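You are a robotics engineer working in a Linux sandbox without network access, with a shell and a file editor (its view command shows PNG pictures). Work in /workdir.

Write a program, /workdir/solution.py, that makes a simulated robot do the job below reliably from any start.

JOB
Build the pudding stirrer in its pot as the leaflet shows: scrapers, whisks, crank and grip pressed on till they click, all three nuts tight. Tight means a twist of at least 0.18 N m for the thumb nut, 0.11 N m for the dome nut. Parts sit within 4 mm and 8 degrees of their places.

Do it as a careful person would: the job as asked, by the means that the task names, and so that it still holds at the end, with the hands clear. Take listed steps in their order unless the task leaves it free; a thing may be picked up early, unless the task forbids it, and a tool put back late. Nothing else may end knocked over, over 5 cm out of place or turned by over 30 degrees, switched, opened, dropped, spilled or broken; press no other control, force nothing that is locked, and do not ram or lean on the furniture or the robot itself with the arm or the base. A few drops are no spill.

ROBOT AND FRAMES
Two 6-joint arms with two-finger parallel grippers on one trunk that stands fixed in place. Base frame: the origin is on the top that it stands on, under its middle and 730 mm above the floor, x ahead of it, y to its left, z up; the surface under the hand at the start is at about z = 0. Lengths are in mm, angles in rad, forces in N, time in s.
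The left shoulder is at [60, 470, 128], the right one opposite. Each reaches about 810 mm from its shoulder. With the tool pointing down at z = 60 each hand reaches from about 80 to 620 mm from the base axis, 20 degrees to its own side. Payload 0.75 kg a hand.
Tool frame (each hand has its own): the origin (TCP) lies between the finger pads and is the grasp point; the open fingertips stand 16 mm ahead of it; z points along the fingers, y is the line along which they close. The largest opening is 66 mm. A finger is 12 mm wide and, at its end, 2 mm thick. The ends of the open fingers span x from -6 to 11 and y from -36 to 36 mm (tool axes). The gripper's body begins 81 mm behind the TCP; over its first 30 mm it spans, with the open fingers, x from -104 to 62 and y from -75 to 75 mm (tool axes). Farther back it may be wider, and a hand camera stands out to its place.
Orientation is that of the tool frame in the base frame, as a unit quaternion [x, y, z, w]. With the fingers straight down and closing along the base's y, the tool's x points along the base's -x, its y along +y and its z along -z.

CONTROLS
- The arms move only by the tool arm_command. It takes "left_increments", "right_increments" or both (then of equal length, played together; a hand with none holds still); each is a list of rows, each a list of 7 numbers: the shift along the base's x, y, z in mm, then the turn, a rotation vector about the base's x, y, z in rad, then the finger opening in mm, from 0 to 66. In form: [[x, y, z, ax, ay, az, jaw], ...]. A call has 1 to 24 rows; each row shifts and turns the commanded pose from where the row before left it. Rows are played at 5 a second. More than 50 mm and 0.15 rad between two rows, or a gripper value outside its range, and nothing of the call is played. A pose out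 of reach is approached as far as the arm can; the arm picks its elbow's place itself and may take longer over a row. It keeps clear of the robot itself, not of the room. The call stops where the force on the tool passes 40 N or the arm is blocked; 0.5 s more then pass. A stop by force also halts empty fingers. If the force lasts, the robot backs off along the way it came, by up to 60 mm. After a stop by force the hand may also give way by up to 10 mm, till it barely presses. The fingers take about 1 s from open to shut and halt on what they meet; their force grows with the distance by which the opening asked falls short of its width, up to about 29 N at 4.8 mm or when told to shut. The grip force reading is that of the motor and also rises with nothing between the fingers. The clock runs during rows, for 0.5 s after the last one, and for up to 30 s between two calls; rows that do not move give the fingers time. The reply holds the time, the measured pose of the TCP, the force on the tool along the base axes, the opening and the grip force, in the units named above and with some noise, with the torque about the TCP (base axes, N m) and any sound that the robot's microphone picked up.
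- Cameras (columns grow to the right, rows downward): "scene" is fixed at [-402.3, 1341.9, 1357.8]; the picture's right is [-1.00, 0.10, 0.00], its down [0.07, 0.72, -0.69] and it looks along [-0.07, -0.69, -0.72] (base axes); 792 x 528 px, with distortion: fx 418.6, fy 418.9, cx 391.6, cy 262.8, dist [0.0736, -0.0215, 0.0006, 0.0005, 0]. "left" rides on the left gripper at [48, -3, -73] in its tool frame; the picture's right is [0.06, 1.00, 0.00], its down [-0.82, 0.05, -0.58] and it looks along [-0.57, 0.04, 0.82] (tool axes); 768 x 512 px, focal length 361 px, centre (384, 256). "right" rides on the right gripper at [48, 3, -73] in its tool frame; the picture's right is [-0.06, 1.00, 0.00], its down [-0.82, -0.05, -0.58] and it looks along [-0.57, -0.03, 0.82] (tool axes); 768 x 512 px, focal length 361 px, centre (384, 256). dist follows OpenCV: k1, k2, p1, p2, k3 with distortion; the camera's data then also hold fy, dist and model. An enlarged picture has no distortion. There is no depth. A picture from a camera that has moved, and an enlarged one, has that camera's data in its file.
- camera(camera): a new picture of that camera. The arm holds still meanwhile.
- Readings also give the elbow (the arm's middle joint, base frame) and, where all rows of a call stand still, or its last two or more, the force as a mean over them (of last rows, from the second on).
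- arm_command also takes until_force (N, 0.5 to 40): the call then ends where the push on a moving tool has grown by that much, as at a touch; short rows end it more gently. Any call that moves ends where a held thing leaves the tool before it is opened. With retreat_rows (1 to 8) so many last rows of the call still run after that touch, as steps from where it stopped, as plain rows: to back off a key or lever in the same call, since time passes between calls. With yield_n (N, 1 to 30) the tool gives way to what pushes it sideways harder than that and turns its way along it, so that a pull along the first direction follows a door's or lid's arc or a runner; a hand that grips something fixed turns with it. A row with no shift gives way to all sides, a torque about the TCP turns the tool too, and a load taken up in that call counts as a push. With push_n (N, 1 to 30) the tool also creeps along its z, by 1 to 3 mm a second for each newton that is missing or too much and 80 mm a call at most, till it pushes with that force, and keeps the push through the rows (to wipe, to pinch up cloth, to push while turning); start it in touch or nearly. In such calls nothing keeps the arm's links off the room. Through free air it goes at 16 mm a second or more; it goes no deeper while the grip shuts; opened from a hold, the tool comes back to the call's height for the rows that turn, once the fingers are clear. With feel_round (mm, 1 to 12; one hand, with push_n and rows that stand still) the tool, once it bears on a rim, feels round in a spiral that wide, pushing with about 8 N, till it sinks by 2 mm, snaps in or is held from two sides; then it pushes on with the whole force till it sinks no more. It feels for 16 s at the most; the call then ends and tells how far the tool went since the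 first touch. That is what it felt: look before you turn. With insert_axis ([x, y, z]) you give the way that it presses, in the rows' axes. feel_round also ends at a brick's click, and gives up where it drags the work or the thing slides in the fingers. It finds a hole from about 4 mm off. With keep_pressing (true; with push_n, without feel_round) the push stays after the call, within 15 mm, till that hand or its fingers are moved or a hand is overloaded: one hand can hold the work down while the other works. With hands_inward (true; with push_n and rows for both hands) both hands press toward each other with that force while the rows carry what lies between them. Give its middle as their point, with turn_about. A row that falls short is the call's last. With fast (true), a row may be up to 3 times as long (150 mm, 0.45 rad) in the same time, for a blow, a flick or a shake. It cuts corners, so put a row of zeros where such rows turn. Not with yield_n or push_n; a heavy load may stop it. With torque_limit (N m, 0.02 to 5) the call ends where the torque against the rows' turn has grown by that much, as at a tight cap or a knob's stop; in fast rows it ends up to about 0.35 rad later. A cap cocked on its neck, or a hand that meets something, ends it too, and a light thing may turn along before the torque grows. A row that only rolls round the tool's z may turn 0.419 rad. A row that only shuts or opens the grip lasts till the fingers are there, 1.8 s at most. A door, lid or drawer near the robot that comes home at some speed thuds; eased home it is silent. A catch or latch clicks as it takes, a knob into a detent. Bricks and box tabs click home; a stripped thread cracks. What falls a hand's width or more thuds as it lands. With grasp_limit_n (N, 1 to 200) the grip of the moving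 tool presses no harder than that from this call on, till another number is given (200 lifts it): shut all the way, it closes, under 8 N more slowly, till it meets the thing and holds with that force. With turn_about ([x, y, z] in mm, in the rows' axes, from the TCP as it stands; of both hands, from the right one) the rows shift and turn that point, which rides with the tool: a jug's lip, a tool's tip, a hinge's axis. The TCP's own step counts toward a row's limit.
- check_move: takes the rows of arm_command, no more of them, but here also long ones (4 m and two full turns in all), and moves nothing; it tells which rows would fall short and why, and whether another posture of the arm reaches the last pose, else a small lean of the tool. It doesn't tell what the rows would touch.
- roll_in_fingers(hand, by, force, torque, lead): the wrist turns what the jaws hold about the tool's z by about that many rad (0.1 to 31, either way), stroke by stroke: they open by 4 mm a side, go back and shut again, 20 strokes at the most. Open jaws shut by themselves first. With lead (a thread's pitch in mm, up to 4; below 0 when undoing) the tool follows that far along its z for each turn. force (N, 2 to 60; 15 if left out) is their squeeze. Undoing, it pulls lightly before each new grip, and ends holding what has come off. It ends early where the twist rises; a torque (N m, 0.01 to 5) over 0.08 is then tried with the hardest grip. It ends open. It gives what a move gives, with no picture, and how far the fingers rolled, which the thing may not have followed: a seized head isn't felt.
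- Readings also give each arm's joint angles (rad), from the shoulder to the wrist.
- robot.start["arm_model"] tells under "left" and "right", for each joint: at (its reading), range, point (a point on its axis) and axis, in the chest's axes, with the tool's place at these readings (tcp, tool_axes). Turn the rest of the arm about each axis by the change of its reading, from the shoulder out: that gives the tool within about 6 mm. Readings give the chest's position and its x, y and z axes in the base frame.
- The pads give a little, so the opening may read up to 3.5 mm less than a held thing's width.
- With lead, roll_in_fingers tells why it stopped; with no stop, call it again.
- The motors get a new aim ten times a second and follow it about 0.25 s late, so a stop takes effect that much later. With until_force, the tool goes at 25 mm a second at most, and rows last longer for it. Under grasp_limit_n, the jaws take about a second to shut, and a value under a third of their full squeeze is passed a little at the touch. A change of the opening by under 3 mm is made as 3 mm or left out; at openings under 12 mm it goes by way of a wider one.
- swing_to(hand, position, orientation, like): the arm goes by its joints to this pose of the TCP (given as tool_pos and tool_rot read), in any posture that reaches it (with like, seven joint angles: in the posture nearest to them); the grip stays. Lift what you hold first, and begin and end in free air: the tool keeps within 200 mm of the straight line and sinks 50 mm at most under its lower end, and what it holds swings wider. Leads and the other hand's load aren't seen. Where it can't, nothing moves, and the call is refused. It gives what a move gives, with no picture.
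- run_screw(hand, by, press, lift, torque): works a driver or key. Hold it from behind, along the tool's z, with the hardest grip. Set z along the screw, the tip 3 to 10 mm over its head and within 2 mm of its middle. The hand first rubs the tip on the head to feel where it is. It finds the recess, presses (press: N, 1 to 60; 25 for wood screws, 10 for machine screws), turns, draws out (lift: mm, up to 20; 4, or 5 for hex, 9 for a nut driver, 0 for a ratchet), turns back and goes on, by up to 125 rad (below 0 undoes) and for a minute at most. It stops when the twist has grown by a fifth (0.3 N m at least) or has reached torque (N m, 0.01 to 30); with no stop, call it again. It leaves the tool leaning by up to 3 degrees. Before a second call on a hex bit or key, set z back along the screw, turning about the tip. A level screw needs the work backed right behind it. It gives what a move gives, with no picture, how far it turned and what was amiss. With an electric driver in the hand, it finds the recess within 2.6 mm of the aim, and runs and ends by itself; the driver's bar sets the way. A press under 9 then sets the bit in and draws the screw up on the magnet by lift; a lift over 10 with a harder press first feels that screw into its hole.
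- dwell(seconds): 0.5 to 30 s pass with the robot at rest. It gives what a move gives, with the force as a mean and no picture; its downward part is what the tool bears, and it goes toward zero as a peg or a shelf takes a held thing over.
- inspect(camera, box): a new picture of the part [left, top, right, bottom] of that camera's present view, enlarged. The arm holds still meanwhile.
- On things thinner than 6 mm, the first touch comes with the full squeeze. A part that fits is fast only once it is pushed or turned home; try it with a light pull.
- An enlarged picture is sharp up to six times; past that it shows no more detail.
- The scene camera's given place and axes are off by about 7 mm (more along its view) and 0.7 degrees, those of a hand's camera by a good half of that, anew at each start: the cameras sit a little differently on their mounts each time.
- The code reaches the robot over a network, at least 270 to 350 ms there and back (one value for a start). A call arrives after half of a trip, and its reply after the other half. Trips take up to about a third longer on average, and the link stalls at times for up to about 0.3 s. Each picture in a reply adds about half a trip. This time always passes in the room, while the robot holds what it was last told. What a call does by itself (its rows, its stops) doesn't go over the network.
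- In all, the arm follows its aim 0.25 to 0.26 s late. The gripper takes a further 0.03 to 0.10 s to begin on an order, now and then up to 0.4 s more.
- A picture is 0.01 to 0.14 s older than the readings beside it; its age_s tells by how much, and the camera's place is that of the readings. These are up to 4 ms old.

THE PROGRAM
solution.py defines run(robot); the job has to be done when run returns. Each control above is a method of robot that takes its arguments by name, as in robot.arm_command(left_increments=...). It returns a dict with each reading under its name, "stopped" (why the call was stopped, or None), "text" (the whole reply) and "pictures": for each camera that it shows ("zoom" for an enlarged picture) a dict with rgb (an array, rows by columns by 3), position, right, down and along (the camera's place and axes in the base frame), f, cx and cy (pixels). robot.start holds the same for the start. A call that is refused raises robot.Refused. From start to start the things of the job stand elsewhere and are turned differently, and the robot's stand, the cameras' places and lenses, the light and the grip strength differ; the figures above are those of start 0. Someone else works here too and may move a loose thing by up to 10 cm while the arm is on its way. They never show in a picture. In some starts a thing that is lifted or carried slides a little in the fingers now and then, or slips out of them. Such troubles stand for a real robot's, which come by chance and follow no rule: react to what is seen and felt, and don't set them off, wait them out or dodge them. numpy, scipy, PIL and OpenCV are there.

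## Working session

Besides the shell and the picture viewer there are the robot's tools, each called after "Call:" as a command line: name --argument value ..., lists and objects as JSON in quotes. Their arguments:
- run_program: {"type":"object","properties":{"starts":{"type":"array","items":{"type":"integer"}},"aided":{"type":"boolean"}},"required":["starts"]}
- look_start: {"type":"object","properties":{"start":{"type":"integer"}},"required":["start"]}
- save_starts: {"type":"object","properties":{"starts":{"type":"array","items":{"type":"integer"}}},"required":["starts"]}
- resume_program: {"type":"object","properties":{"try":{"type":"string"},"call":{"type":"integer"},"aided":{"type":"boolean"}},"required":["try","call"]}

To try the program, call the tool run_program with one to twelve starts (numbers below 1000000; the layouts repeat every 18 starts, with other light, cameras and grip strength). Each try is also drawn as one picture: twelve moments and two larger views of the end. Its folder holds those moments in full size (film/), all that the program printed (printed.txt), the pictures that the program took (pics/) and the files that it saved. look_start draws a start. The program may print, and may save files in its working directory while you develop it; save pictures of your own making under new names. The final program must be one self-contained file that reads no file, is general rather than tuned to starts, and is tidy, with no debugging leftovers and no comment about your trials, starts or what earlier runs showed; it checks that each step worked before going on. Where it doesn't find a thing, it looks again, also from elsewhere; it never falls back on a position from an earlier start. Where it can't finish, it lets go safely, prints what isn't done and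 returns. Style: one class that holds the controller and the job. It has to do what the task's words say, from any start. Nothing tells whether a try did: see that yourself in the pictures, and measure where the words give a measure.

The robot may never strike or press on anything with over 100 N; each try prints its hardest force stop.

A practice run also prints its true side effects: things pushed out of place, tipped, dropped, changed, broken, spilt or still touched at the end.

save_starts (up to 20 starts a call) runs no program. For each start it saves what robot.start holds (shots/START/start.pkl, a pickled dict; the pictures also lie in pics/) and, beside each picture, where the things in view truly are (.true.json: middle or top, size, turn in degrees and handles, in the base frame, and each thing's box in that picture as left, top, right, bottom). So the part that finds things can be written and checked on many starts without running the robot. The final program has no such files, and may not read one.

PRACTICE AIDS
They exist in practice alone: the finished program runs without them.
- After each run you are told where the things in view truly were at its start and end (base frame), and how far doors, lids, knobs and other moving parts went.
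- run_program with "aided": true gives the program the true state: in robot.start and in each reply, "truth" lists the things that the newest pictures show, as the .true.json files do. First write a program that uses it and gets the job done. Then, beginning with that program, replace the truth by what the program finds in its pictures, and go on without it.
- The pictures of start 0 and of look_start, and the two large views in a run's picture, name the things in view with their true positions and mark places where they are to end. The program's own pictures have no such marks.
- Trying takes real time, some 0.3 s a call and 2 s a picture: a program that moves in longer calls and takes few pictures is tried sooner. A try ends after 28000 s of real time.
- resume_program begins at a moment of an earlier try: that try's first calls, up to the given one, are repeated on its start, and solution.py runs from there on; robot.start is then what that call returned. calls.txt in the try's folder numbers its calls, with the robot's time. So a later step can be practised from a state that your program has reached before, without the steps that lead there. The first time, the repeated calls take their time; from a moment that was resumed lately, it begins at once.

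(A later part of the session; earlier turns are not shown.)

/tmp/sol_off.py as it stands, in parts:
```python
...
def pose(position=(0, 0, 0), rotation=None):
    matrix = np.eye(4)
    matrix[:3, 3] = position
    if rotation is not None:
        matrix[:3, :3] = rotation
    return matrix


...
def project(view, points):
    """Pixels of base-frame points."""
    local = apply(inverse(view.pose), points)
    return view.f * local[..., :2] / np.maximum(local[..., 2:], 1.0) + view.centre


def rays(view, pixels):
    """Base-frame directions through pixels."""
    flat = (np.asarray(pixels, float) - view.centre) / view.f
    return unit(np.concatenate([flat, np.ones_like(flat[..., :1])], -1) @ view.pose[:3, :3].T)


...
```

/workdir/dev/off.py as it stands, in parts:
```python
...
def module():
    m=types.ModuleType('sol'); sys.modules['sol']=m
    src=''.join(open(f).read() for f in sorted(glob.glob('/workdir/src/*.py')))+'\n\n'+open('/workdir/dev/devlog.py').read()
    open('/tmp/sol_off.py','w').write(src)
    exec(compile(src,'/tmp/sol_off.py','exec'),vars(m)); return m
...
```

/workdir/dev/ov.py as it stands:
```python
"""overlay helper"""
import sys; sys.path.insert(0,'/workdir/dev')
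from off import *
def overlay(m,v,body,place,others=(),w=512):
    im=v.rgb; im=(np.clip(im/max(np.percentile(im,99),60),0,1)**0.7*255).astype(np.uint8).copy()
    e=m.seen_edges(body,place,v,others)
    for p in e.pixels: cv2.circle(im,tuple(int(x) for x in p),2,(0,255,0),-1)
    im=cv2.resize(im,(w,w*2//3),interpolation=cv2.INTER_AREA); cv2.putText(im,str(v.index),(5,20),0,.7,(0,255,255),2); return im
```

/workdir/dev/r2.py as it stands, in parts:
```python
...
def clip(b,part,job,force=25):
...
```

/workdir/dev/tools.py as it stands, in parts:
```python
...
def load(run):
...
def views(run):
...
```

View /workdir/pics/m1.png

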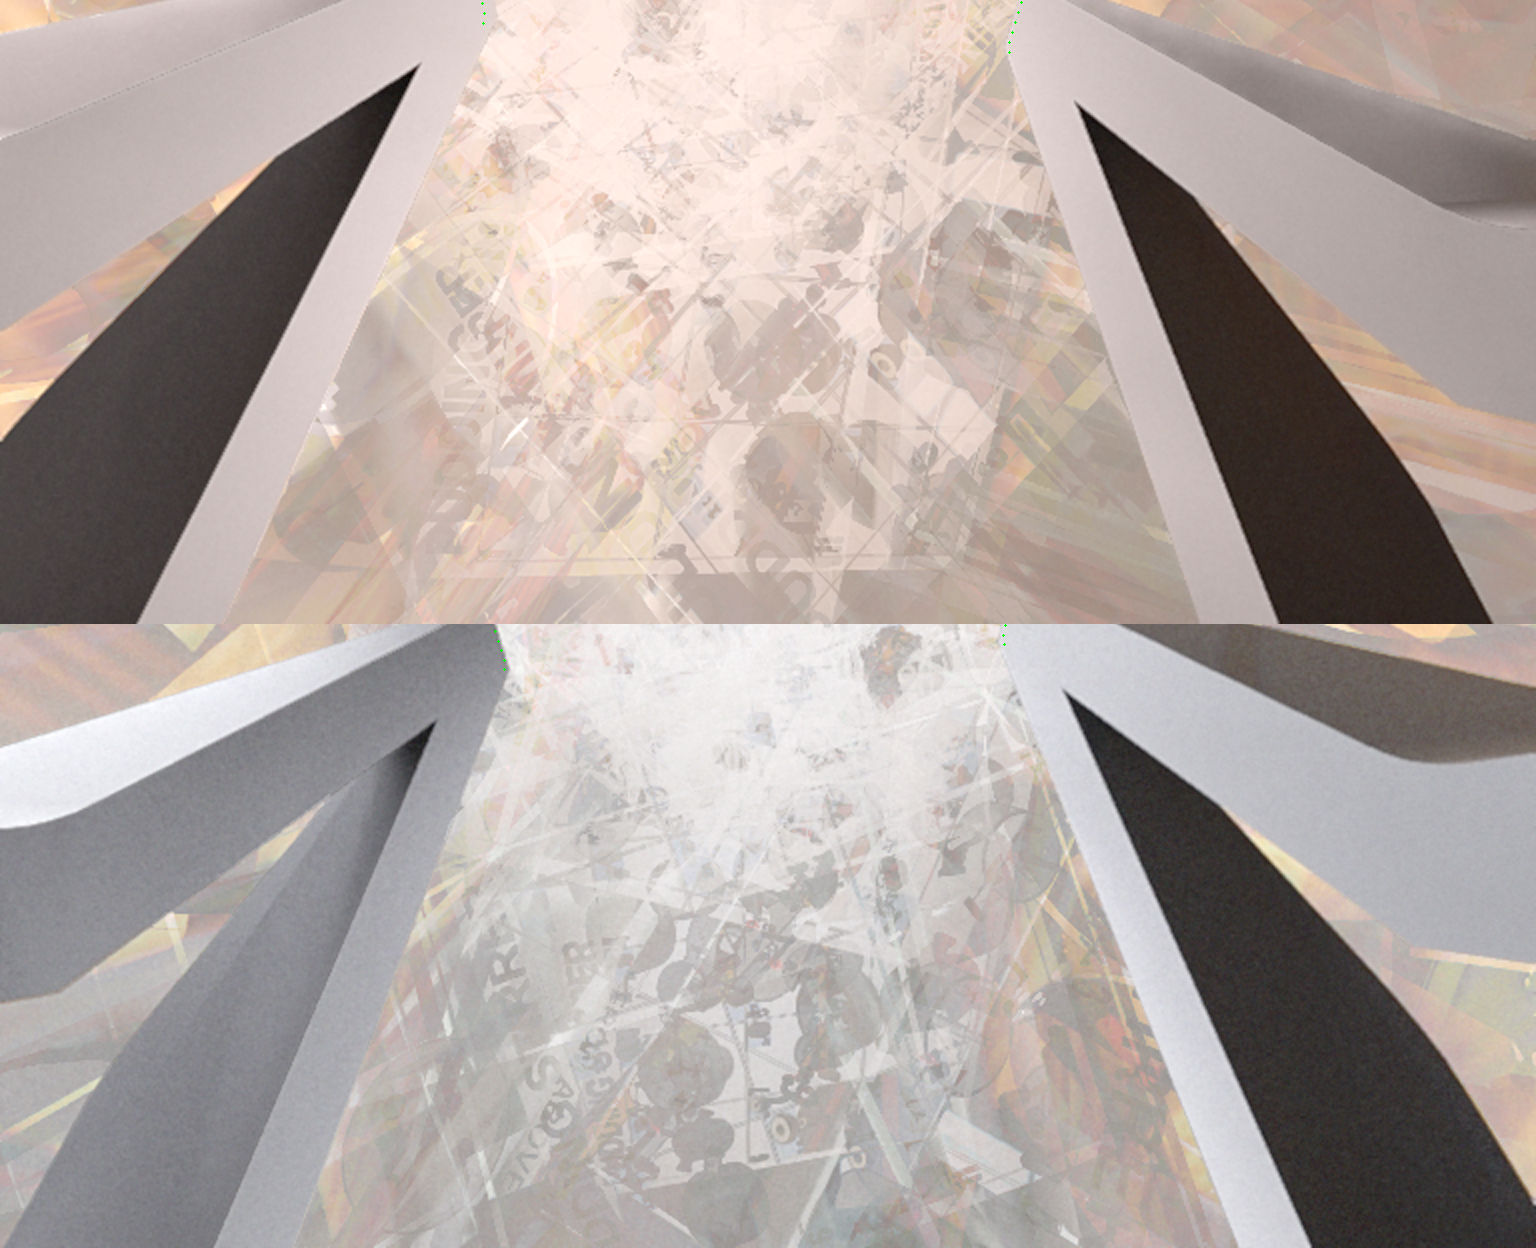

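```bash
cd /workdir && cat > /tmp/f.py <<'EOF'
import sys; sys.path.insert(0,'/workdir/dev')
from ov import *
m=module(); out=[]
for run in sorted(glob.glob('runs/045_start*')):
    V={v.index:v for v in views(run)[:26]}; st=pickle.load(open(run+'/ck_s0.pkl','rb'))
    for h,ids in (('left',range(2,14)),('right',range(14,26))):
        G=[]
        for i in ids:
            t=cv2.GaussianBlur(np.log(V[i].rgb.astype(np.float32)+20),(0,0),.8); G.append(np.sqrt((cv2.Sobel(t,-1,1,0)**2+cv2.Sobel(t,-1,0,1)**2).sum(2)))
        out.append((run,h,np.percentile(G,25,axis=0).astype(np.float32),st['arms'][h]['mount'],V[ids[0]].f,V[ids[0]].centre))
pickle.dump(out,open('/tmp/fing.pkl','wb'))
ims=[]
for run,h,E,M,f,c in out[:4]:
    ims.append(cv2.resize((np.clip(E[130:330,120:660]/1.0,0,1)*255).astype(np.uint8),None,fx=2.8,fy=2.8,interpolation=cv2.INTER_CUBIC))
Image.fromarray(np.vstack(ims[:2])).save('pics/m1.png')
EOF
python3 /tmp/f.py
```

```text
(no output)
```

View /workdir/pics/m1.png

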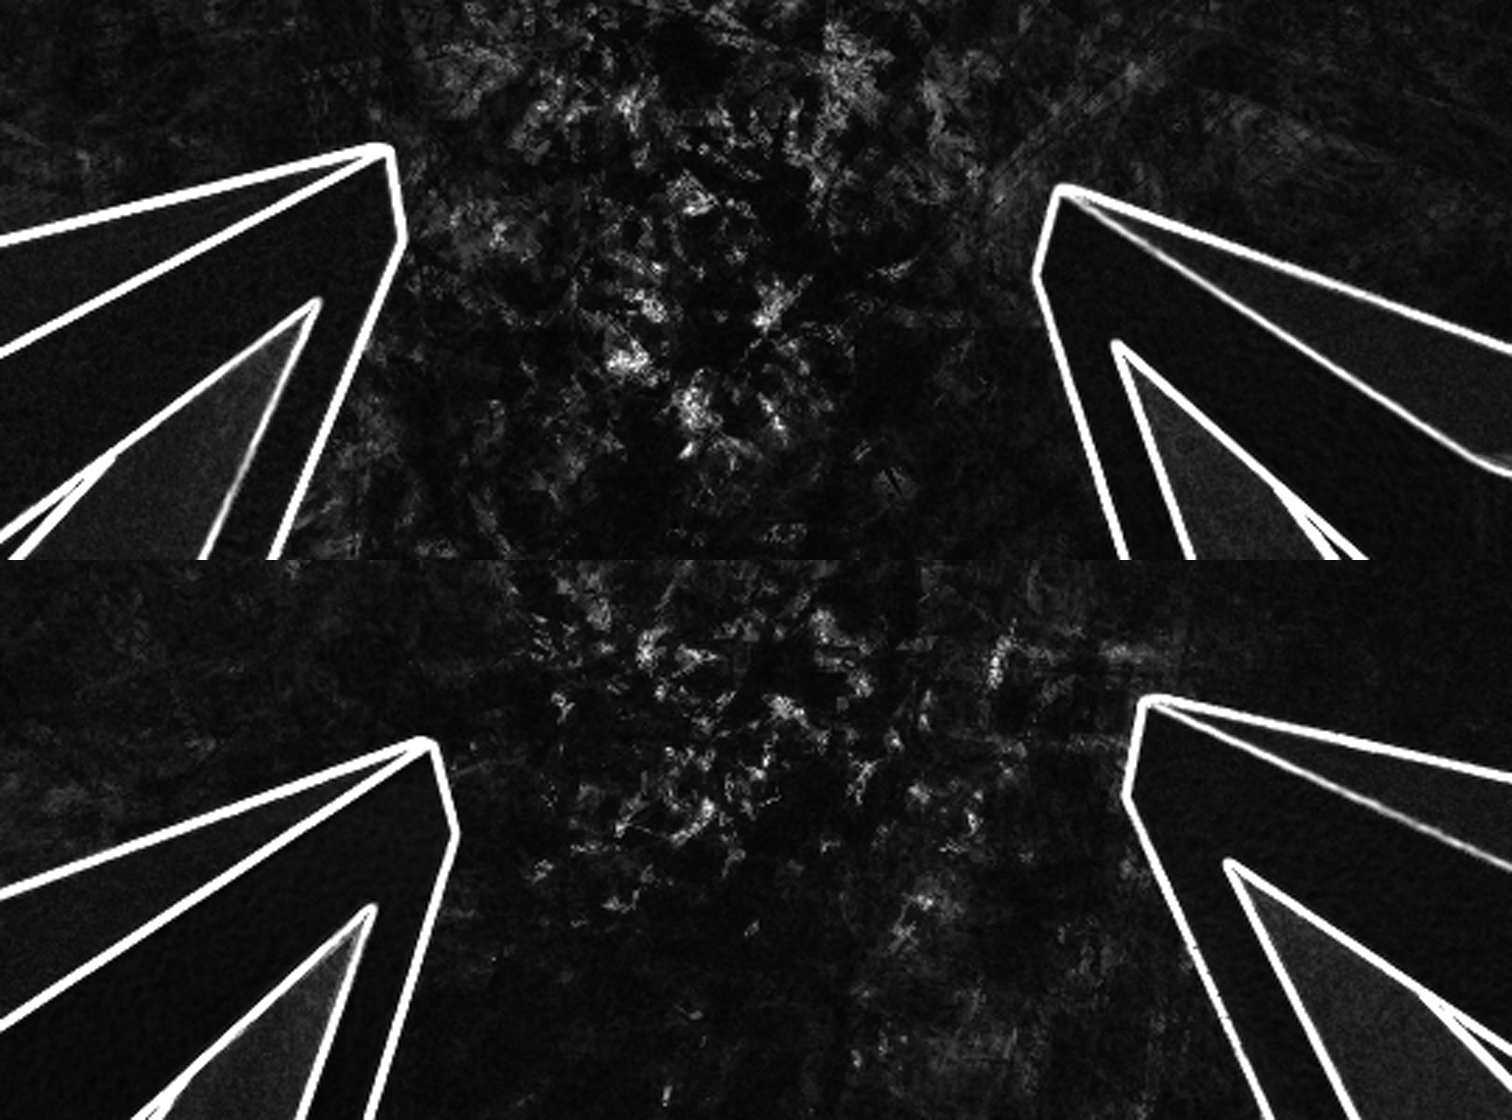

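```bash
cd /workdir && cat > /tmp/f2.py <<'EOF'
import sys; sys.path.insert(0,'/workdir/dev')
from ov import *
from scipy.optimize import minimize
from scipy import ndimage
m=module(); np.set_printoptions(precision=2,suppress=True,linewidth=200); D=pickle.load(open('/tmp/fing.pkl','rb'))
S=0.105
px=np.array([(388,150),(402,240),(275,555),(0,353),(320,298),(205,555),(110,455)])/2.8+(120,130)-.32
_,_,E,M,f,c=D[0]; v=types.SimpleNamespace(pose=M,f=f,centre=c); r=m.rays(v,px); o=M[:3,3]
n=np.array([0,-1,S]); t=(33+S*16-n@o)/(r@n); P=(o+t[:,None]*r)[:,[0,2]]; print(P)
LINES=[(0,1),(1,2),(0,3),(4,5),(4,6)]
def pts(P):
    p=np.vstack([np.linspace(P[a],P[b],30)[2:-2] for a,b in LINES]); y=33+S*(16-p[:,1]); return np.vstack([np.c_[p[:,0],s*y,p[:,1]] for s in(1,-1)])
Es=[[ndimage.gaussian_filter(np.minimum(d[2],1.5),s) for s in (6,3,1.2)] for d in D]
def score(k,P,dt,l):
    _,_,_,M,f,c=D[k]; p=m.project(types.SimpleNamespace(pose=m.pose(dt)@M,f=f,centre=c),pts(P)); return ndimage.map_coordinates(Es[k][l],p.T[::-1],order=1).mean()
T=np.zeros((len(D),3))
for it in range(3):
    for k in range(len(D)):
        for l in (0,1,2)[(it>0)*2:]: T[k]=minimize(lambda d:-score(k,P,d,l),T[k],method='Nelder-Mead',options=dict(xatol=.01,initial_simplex=T[k]+np.vstack([np.zeros(3),np.eye(3)])*.6)).x
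    mean=T.mean(0); P=P-mean[[0,2]]; T[:,[0,2]]-=mean[[0,2]]
    P=minimize(lambda p:-sum(score(k,p.reshape(-1,2),T[k],2) for k in range(len(D)))+.002*((p-P.ravel())**2).sum(),P.ravel(),method='L-BFGS-B',options=dict(eps=.01,maxiter=30)).x.reshape(-1,2)
for k,d in enumerate(D): print(d[0][-8:],d[1],'leaflet',d[3][:3,3],'fingers-leaflet',T[k],'%.2f'%score(k,P,T[k],2))
print(P,T.std(0),T.mean(0), np.mean([d[3][:3,3]*(1,1 if d[1]=='right' else -1,1) for d in D],0))
EOF
python3 /tmp/f2.py
```

```text
[[  8.55  16.28]
 [ -1.45  16.48]
 [-13.94 -15.81]
 [ 18.03 -32.31]
 [  2.25  -1.02]
 [ -6.25 -23.25]
 [  7.43 -28.04]]
start146 left leaflet [ 50.42  -1.54 -75.67] fingers-leaflet [-0.03  0.02  0.17] 1.04
start146 right leaflet [ 48.46  -1.01 -70.11] fingers-leaflet [-0.6  -0.34 -0.23] 1.09
start198 left leaflet [ 46.12  -3.54 -64.17] fingers-leaflet [ 0.17 -0.15  0.6 ] 1.08
start198 right leaflet [ 51.25   4.75 -77.41] fingers-leaflet [0.16 0.04 0.91] 0.99
start199 left leaflet [ 49.42  -5.96 -68.47] fingers-leaflet [0.29 0.34 0.22] 1.07
start199 right leaflet [ 50.85   4.49 -74.31] fingers-leaflet [ 0.46 -0.13  0.23] 1.16
start201 left leaflet [ 49.57  -1.1  -72.81] fingers-leaflet [0.26 0.1  0.49] 1.01
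start201 right leaflet [ 46.58   5.37 -68.8 ] fingers-leaflet [ 0.29 -0.61 -0.97] 1.12
start202 left leaflet [ 52.65  -3.98 -71.9 ] fingers-leaflet [0.08 0.14 0.14] 1.01
start202 right leaflet [ 47.92  -0.78 -74.54] fingers-leaflet [-1.02  1.44 -0.85] 1.11
start207 left leaflet [ 44.53   0.07 -63.76] fingers-leaflet [-0.6  -0.7  -2.22] 0.98
start207 right leaflet [ 45.31   5.55 -68.75] fingers-leaflet [-0.29 -0.09 -0.33] 1.12
start209 left leaflet [ 50.49  -0.53 -74.  ] fingers-leaflet [ 0.13 -0.02  0.59] 1.05
start209 right leaflet [ 49.56   1.48 -75.93] fingers-leaflet [ 0.1  -0.04  0.07] 1.04
5_start7 left leaflet [ 48.2   -1.9  -75.75] fingers-leaflet [ 0.14 -0.26  0.32] 1.06
5_start7 right leaflet [ 48.34  -1.87 -75.85] fingers-leaflet [0.46 0.4  0.86] 1.01
[[  8.62  16.58]
 [ -1.58  16.66]
 [-13.62 -15.95]
 [ 17.95 -32.23]
 [  2.21  -1.09]
 [ -5.96 -23.28]
 [  7.42 -28.12]] [0.4  0.47 0.77] [ 0.    0.01 -0.  ] [ 48.73   2.28 -72.01]
```

```bash
cd /workdir; sed -n '/has been moved/,/STEP 12/p' runs/045_start202/out.txt | cut -c1-190 | sed 's/  */ /g' | awk '!/fit group|fit pot/ || !seen[$1]++' | head -60; sed -n '/STEP 7/,/STEP 8/p' runs/045_start201/out.txt | cut -c1-190 | sed 's/  */ /g'| awk '!/fit group|fit pot/ || !seen[$1]++' | tail -n +8
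```

```text
[960 2241s] TROUBLE the lid has been moved ['put_on', 'fetch', 'pick', 'arrive']
[961 2246s] draw_back -> None 
[967 2261s] fit group [275, 276, 277] 0.63 at [174.92 -26.04 -0.16] d [-0.44 0.17 -0.21] r [ 0.2 -0.1 0. ] tilt 0.5 yaw -90.7
[975 2282s] fit lid [278, 279, 280] 0.64 at [ 380.92 -420.41 11.16] d [0.02 0.06 0.36] r [ 0.3 -0.1 0.1] tilt 0.2 yaw -13.7
[975 2282s] close lid [278, 279, 280] 0.63 at [ 380.93 -420.42 11.17] d [ 0.01 -0.01 0.02] col 0.00 tilt 0.2 yaw -13.7
[975 2282s] choose_grasp lid . -> (right,T[ 390.8 -370. 38.3],41.98) lean 0 
[978 2290s] fit lid [281] 0.69 at [ 382.22 -420.43 9.89] d [ 1.21 -0.06 -1.01] r [ 0.1 -1. -0.1] tilt 1.2 yaw -13.8
[982 2298s] settle right T[ 390.8 -370. 38.3] [ 4.5 0. 11. ] -> 0.65 
[983 2300s] take_hold right lid -> None w 20.7 span 22.0 
[985 2302s] fit lid [282] 0.82 at [ 383.47 -420.57 34.73] d [ 1.63 -1.5 0.87] r [-0.1 -0.7 0.2] tilt 0.9 yaw -13.9
[985 2302s] fetch lid . -> (right,T[-0. -1. 74.5]) lean 1 
[987 2308s] fit group [283] 0.70 at [175.75 -25.06 -0.31] d [-0.19 0.86 -0.15] r [ 0.1 -1.1 -0.1] tilt 1.5 yaw -90.7
[988 2308s] fit lid [284] 0.82 at [174.6 -26.21 132.46] d [-0.02 -0.02 0.01] r [-0.2 -0.1 -0.2] tilt 0.5 yaw 89.5
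[993 2320s] settle right T[120.5 -31. 116.7] [47.53 22.58 27.14] -> 0.45 
[994 2320s] fit lid [285] 0.83 at [172.64 -26.32 89.65] d [-0.04 -0.01 0.06] r [-0.1 0. -0.1] tilt 0.4 yaw 89.4
[994 2320s] fit lid [285] 0.83 at [172.67 -26.33 89.65] d [-0.01 -0. 0.01] r [-0. 0. -0.] tilt 0.4 yaw 89.4
[996 2324s] lower right T[173.5 -26.5 74.3] -> 3.54 [ 1.77 -3.39 3.54] ['stopped in row 2 (right hand): the force on the tool changed by as much as '] 
[998 2343s] feel_home right T[173.5 -26.5 74.3] 8 -> 1.26 [ 2.28 -9.04 1.26] [] 
[999 2343s] fit lid [286] 0.67 at [173.02 -36.68 69.94] d [-0.35 -0.08 -0.64] r [-0.6 -8.4 -0. ] tilt 7.6 yaw 86.4
[999 2343s] fit lid [286] 0.49 at [174.99 -35.56 75.52] d [-0.12 -0.06 0.01] r [-0. -0. 0.1] tilt 1.3 yaw 86.1
[999 2343s] sits_right lid T[173.5 -26.5 74.3] 4.50 -> False [-10.24 0.34 -4.33] 
[999 2343s] TROUBLE the lid does not go down onto the rim ['put_on', 'lay_on_rim']
[1004 2359s] lower right T[ 359.5 -338.2 10. ] 6.00 -> 0.32 [-0.71 -0.94 0.32] ['stopped in row 2 (right hand): the force on the tool changed by as much as '] 
[1006 2362s] set_down right right -> None 
[1007 2366s] draw_back -> None 
[1013 2382s] fit group [287, 288, 289] 0.62 at [174.89 -25.89 -0.26] d [-0. 0.21 -0.1 ] r [-0.1 0. -0.1] tilt 0.4 yaw -90.7
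[1021 2401s] fit lid [290, 291, 292] 0.64 at [ 353.76 -333.56 11.07] d [-5.06 5.22 1.04] r [-0.1 -0.3 -0.4] tilt 0.3 yaw -75.7
[1021 2401s] close lid [290, 291, 292] 0.64 at [ 353.91 -333.73 10.91] d [ 0.12 -0.08 -0.09] col 0.00 tilt 0.4 yaw -75.6
[1021 2401s] choose_grasp lid . -> (right,T[ 402.9 -318.8 38.3],41.98) lean 0 
[1023 2407s] fit lid [293] 0.84 at [ 354.84 -335.04 9.72] d [ 0.9 -1.44 -0.93] r [ 0.6 -0.1 -0. ] tilt 0.8 yaw -75.6
[1025 2411s] settle right T[ 402.9 -318.8 38.3] [ 4.5 0. 11. ] -> 0.39 
[1026 2413s] take_hold right lid -> None w 20.7 span 22.0 
[1028 2415s] fit lid [294] 0.82 at [ 355.66 -333.45 33.94] d [ 0.36 -1.48 1.03] r [-0.3 -0.6 0.1] tilt 1.0 yaw -75.5
[1028 2415s] fetch lid . -> (right,T[-0. -1. 74.5]) lean 1 
[1031 2424s] fit group [295] 0.68 at [175.47 -24.96 -0.21] d [-0.38 0.79 0.06] r [ 0.2 -1. -0.1] tilt 1.4 yaw -90.9
[1032 2424s] fit lid [296] 0.79 at [172.89 -26.34 131.74] d [ 0.15 -0.08 -0.19] r [-0.1 0.2 0.2] tilt 1.6 yaw 89.5
[1034 2429s] settle right T[122.6 -29.5 116.1] [45.33 22.4 26.47] -> 0.36 
[1035 2429s] fit lid [297] 0.81 at [173.17 -26.47 89.46] d [-0.06 0.01 0.09] r [-0. -0.1 -0.2] tilt 0.1 yaw 89.6
[1035 2429s] fit lid [297] 0.81 at [173.21 -26.5 89.57] d [-0.01 0. 0.02] r [-0. -0. -0.1] tilt 0.2 yaw 89.5
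[1037 2434s] lower right T[173.5 -26.2 74.2] -> 3.82 [ 0.9 -1.36 3.82] ['stopped in row 2 (right hand): the force on the tool changed by as much as '] 
[1039 2452s] feel_home right T[173.5 -26.2 74.2] 8 -> -1.47 [ 2.41 3.36 -1.47] [] 
[1040 2452s] fit lid [298] 0.66 at [173.97 -25.44 70.34] d [-1.1 -0.31 1. ] r [ 0.1 -1.8 2.3] tilt 2.0 yaw 88.8
[1040 2452s] fit lid [298] 0.45 at [175.41 -22.99 72.85] d [-0.02 -0.01 -0.02] r [-0. -0. 0.] tilt 1.2 yaw 91.0
[1040 2452s] sits_right lid T[173.5 -26.2 74.2] 4.50 -> False [ 0.78 -0.47 -3.9 ] 
[1040 2452s] TROUBLE the lid does not go down onto the rim ['put_on', 'lay_on_rim']
[1042 2463s] draw_back -> None 
[1048 2478s] fit group [299, 300, 301] 0.58 at [174.6 -27.59 1.73] d [ 0.05 -1.6 1.99] r [-0.1 0.4 -0.2] tilt 0.2 yaw -90.9
[1048 2478s] fetch lid . -> (right,T[-0. -1. 74.5]) lean 2 
[1051 2489s] fit group [302] 0.57 at [176.72 -26.78 0.66] d [ 0.15 1.52 -1.08] r [-0.8 -2.1 0. ] tilt 2.1 yaw -90.9
[1052 2489s] fit lid [303] 0.76 at [175.26 -23.89 134.58] d [ 0.28 -0.04 -0.38] r [0.1 0.4 0.1] tilt 0.8 yaw 89.2
[1055 2496s] settle right T[123.7 -30.7 119.1] [43.08 23.83 28.31] -> 0.58 
[1056 2496s] fit lid [304] 0.77 at [172.79 -28.47 91.11] d [-0.02 0.01 0.01] r [0. 0. 0.] tilt 0.3 yaw 89.3
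[1056 2496s] fit lid [304] 0.77 at [172.8 -28.45 91.12] d [-0. 0. -0.] r [ 0. 0. -0.] tilt 0.3 yaw 89.3
[1058 2499s] lower right T[173.6 -27.8 76.2] -> 0.39 [-0.16 -0.44 0.39] [] 
[1059 2499s] fit lid [305] 0.72 at [173.25 -28.69 75.06] d [ 0.53 0.09 -0.99] r [-0.6 -3.2 0.2] tilt 2.9 yaw 88.7
[1059 2499s] fit lid [305] 0.49 at [173.37 -28.22 76.18] d [0.04 0.03 0.01] r [ 0. -0. 0.] tilt 0.4 yaw 88.9
[1059 2499s] sits_right lid T[173.6 -27.8 76.2] 4.50 -> True [-0.92 0.38 -1.17] 
[1068 2520s] fit lid [306, 307, 308] 0.62 at [176. -27.64 74.39] d [ 2.13 0.63 -2.9 ] r [ 1.8 -2. 0.1] tilt 0.3 yaw 88.8
[1074 2532s] fit group [309, 310, 311] 0.59 at [175.41 -26.29 -0.44] d [ 0.15 1.27 -2.17] r [ 0. -0.7 0. ] tilt 0.7 yaw -90.9
[1074 2532s] sits_right lid T[173.5 -26.5 74. ] 2.00 -> True [-1.07 -2.48 0.33] 
[447 1011s] settle right T[ 342.8 -528.5 30.1] [ 4.5 0. 11. ] -> 0.65 
[448 1013s] take_hold right bush -> None w 29.6 span 32.0 
[450 1015s] fit bush [150] 0.50 at [ 342.74 -527.75 27.66] d [-1.25 0.46 1.18] r [ 0.4 -17.3 0.9] tilt 17.8 yaw -1.8
[450 1015s] fetch bush . -> (right,T[0. 0. 1.]) lean 18 
[452 1022s] fit group [151] 0.82 at [201.81 -14.18 -0.58] d [ 0.47 -0.06 -0.58] r [ 0.1 -0.1 0.1] tilt 0.4 yaw -85.1
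[453 1022s] fit bush [152] 0.52 at [199.81 -20.82 135.41] d [-0. -0.04 -0.14] r [ 0.2 -0.4 0.5] tilt 2.7 yaw -85.6
[455 1027s] settle right T[197.3 -25.5 157. ] [-0.39 0.26 27.27] -> 0.40 
[456 1027s] fit bush [153] 0.53 at [197.5 -17.52 130.06] d [-0.11 -0.1 0.08] r [ 0.1 -0.5 0.3] tilt 0.6 yaw -85.8
[456 1027s] fit bush [153] 0.52 at [197.61 -17.35 130.18] d [ 0. -0.01 -0. ] r [-0. 0. -0.] tilt 0.7 yaw -85.6
[458 1031s] lower right T[198. -17.6 102.9] -> 24.47 [-1.45 -2.69 24.47] ['stopped in row 3 (right hand): the force on the tool changed by as much as '] 
[459 1043s] feel_home right T[198. -17.6 102.9] 8 -> 5.82 [ 0.51 -0.6 5.82] ['the right tool went since the first touch: [0.2, 1.1, -6.9]', 'stopped in row 6 (right hand): it sank and be
[459 1043s] TROUBLE the bush does not go down onto its seat ['put_on', 'centre_shaft', 'slide_down']
[460 1049s] draw_back -> None 
[466 1063s] fit group [154, 155, 156] 0.72 at [202.37 -13.21 0.89] d [1.03 1.18 0.88] r [-0.2 -0.1 0. ] tilt 0.3 yaw -85.2
[466 1063s] fetch bush . -> (right,T[0. 0. 1.]) lean 18 
[468 1069s] fit group [157] 0.82 at [202.04 -14.22 -0.49] d [-0.35 -1.29 -1.38] r [ 0.3 -0. -0. ] tilt 0.4 yaw -85.2
[469 1069s] fit bush [158] 0.54 at [199.94 -20.3 136.6 ] d [-0.77 -0.04 -0.56] r [ 0.2 -3.1 0.8] tilt 5.2 yaw -85.6
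[471 1074s] settle right T[198.1 -23.9 157.2] [-1.7 0.13 26.52] -> 0.54 
[472 1074s] fit bush [159] 0.54 at [197.98 -16.95 132.27] d [-0.62 -0.03 0.12] r [ 0.1 -4. 0.4] tilt 4.1 yaw -85.8
[472 1074s] fit bush [159] 0.54 at [197.89 -15.7 132.58] d [-0. 0. 0.] r [ 0. -0. 0.] tilt 0.5 yaw -85.3
[477 1083s] lower right T[198.9 -16.3 103.8] -> 8.74 [-0.99 -2.66 8.74] ['stopped in row 2 (right hand): the force on the tool changed by as much as '] 
[478 1094s] feel_home right T[198.9 -16.3 103.8] 8 -> 1.79 [-0.41 0.56 1.79] ['the right tool went since the first touch: [0.0, 1.5, -6.6]', 'stopped in row 6 (right hand): it sank and b
[480 1098s] settle right T[201.4 -20.7 122.2] -> 1.16 
[482 1101s] lower right T[201.5 -12.8 81.8] -> 15.58 [-2.83 -1.31 15.58] ['stopped in row 3 (right hand): the force on the tool changed by as much as '] 
[483 1108s] feel_home right T[201.5 -12.8 81.8] 8 -> 4.94 [-0.67 -3.49 4.94] ['the right tool went since the first touch: [2.1, -2.9, -9.6]', 'stopped in row 6 (right hand): it sank and b
[483 1108s] TROUBLE the bush does not go down onto its seat ['put_on', 'centre_shaft', 'slide_down']
[488 1124s] lower right T[ 310. -125. 0.] 6.00 -> -0.19 [-1.56 -0.01 -0.19] ['stopped in row 2 (right hand): the force on the tool changed by as much as '] 
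[490 1127s] set_down right right -> None 
[491 1131s] draw_back -> None 
[497 1146s] fit group [160, 161, 162] 0.69 at [201.4 -14.04 0.15] d [-1.04 -0.98 -0.74] r [ 0.2 -0.1 0. ] tilt 0.4 yaw -85.1
[503 1159s] fit bush [163, 164, 165] 0.81 at [ 307.85 -124.79 0.73] d [-0.65 0.27 0.92] r [ -0.4 -0.4 -11.9] tilt 0.3 yaw -14.2
[503 1159s] close bush [163, 164, 165] 0.81 at [ 307.85 -124.79 0.73] d [ 0. 0. -0.] col 0.65 tilt 0.3 yaw 146.6
[503 1159s] choose_grasp bush . -> (right,T[ 310.3 -120.9 28.5],52.00) lean 0 
[505 1166s] fit bush [166] 0.84 at [ 307.82 -124.39 0.17] d [-0.04 0.4 -0.56] r [ 0. -0.1 0. ] tilt 0.3 yaw 146.6
[507 1170s] settle right T[ 310.3 -120.9 28.5] [ 4.5 0. 11. ] -> 0.17 
[508 1171s] take_hold right bush -> None w 30.8 span 32.0 
[510 1174s] fit bush [167] 0.75 at [ 308.63 -122.56 39.8 ] d [-0.03 0.33 1.27] r [ 0.1 -0.2 -0.1] tilt 0.4 yaw 146.7
[510 1174s] fetch bush . -> (right,T[0. 0. 1.]) lean 0 
[512 1178s] fit group [168] 0.77 at [201.09 -14.54 -0.49] d [-0.34 -0.15 -0.64] r [-0.4 -0. -0.1] tilt 0.5 yaw -85.2
[513 1178s] fit bush [169] 0.75 at [197.9 -14.29 142.82] d [ 0.08 -0.01 0.01] r [ 0.3 0.3 -0.1] tilt 0.7 yaw -175.1
[519 1192s] settle right T[196.9 -14.4 157.9] [ 2.95 0.26 26.9 ] -> 0.08 
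[520 1192s] fit bush [170] 0.74 at [196.71 -17.03 130.29] d [ 0.02 0.02 -0.02] r [-0. 0. -0.1] tilt 0.9 yaw -175.0
[520 1192s] fit bush [170] 0.75 at [196.72 -17.01 130.28] d [ 0. 0. -0.] r [-0. 0. -0.] tilt 0.9 yaw -175.1
[521 1195s] lower right T[197.7 -17.4 103. ] -> -1.45 [ 1.85 0.04 -1.45] [] 
[523 1199s] settle right T[200.2 -10.9 122.9] -> 0.55 
[526 1204s] lower right T[200.4 -13.9 81. ] -> 0.19 [-0.82 -0.47 0.19] ['stopped in row 1 (right hand): the force on the tool changed by as much as '] 
[534 1218s] fit bush [171, 172, 173] 0.71 at [199.34 -14.2 80.95] d [-0.2 0.09 -0.27] r [0.5 0.3 3.4] tilt 0.3 yaw -172.0
[534 1218s] sits_right bush T[200.4 -13.9 81. ] 2.00 -> True [ 1.09 0.2 -0.06] 
[534 1218s] done 185s real, cpu 85
[534 1218s] CHECKPOINT s8 call 534
[534 1218s] === STEP 8 thumb nut
```

```bash
cd /workdir && ls && wc -l src/* && cat /tmp/ed.py && cat build.py
```

```text
build.py
dev
pics
runs
shots
showtrue.py
solution.py
src
start0
   183 src/00_geometry.py
   135 src/10_calibration.py
   110 src/20_shapes.py
   171 src/25_parts.py
    99 src/30_fitting.py
   285 src/35_finding.py
   257 src/50_controller.py
   130 src/55_travel.py
   100 src/60_measuring.py
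   110 src/62_finding.py
   242 src/65_handling.py
   279 src/70_assembly.py
   148 src/90_job.py
  2249 total
import re
def sub(f,a,b,n=1):
    s=open('/workdir/'+f).read(); assert s.count(a)>=1,(f,a); assert n==0 or s.count(a)==n,(f,a,s.count(a)); open('/workdir/'+f,'w').write(s.replace(a,b))
"""usage: build.py [dev script ...] [ck=runs/NNN_startS/ck_name.pkl] -> solution.py (src/*.py, then dev scripts appended)"""
import glob,sys,base64,zlib,re,os
s=''.join(open(f).read() for f in sorted(glob.glob('/workdir/src/*.py')))
open('/workdir/dev/sol.py','w').write(s)
if len(sys.argv)>1:
    s+='\n\n'+open('/workdir/dev/devlog.py').read(); blob=None; n0=0
    for f in sys.argv[1:]:
        if f.startswith('ck='):
            f=f[3:]; blob=base64.b64encode(zlib.compress(open(f,'rb').read())).decode()
            name=os.path.basename(f)[3:-4]
            n0=int(re.findall(r'CHECKPOINT %s call (\d+)'%re.escape(name),open(os.path.dirname(f)+'/out.txt').read())[-1]); print('resume',os.path.dirname(f),'call',n0)
        else: s+='\n\n'+open(f).read()
    s+=f'\nBLOB={blob!r}\nN0={n0}\n'
compile(s,'solution.py','exec')
open('/workdir/solution.py','w').write(s)
```

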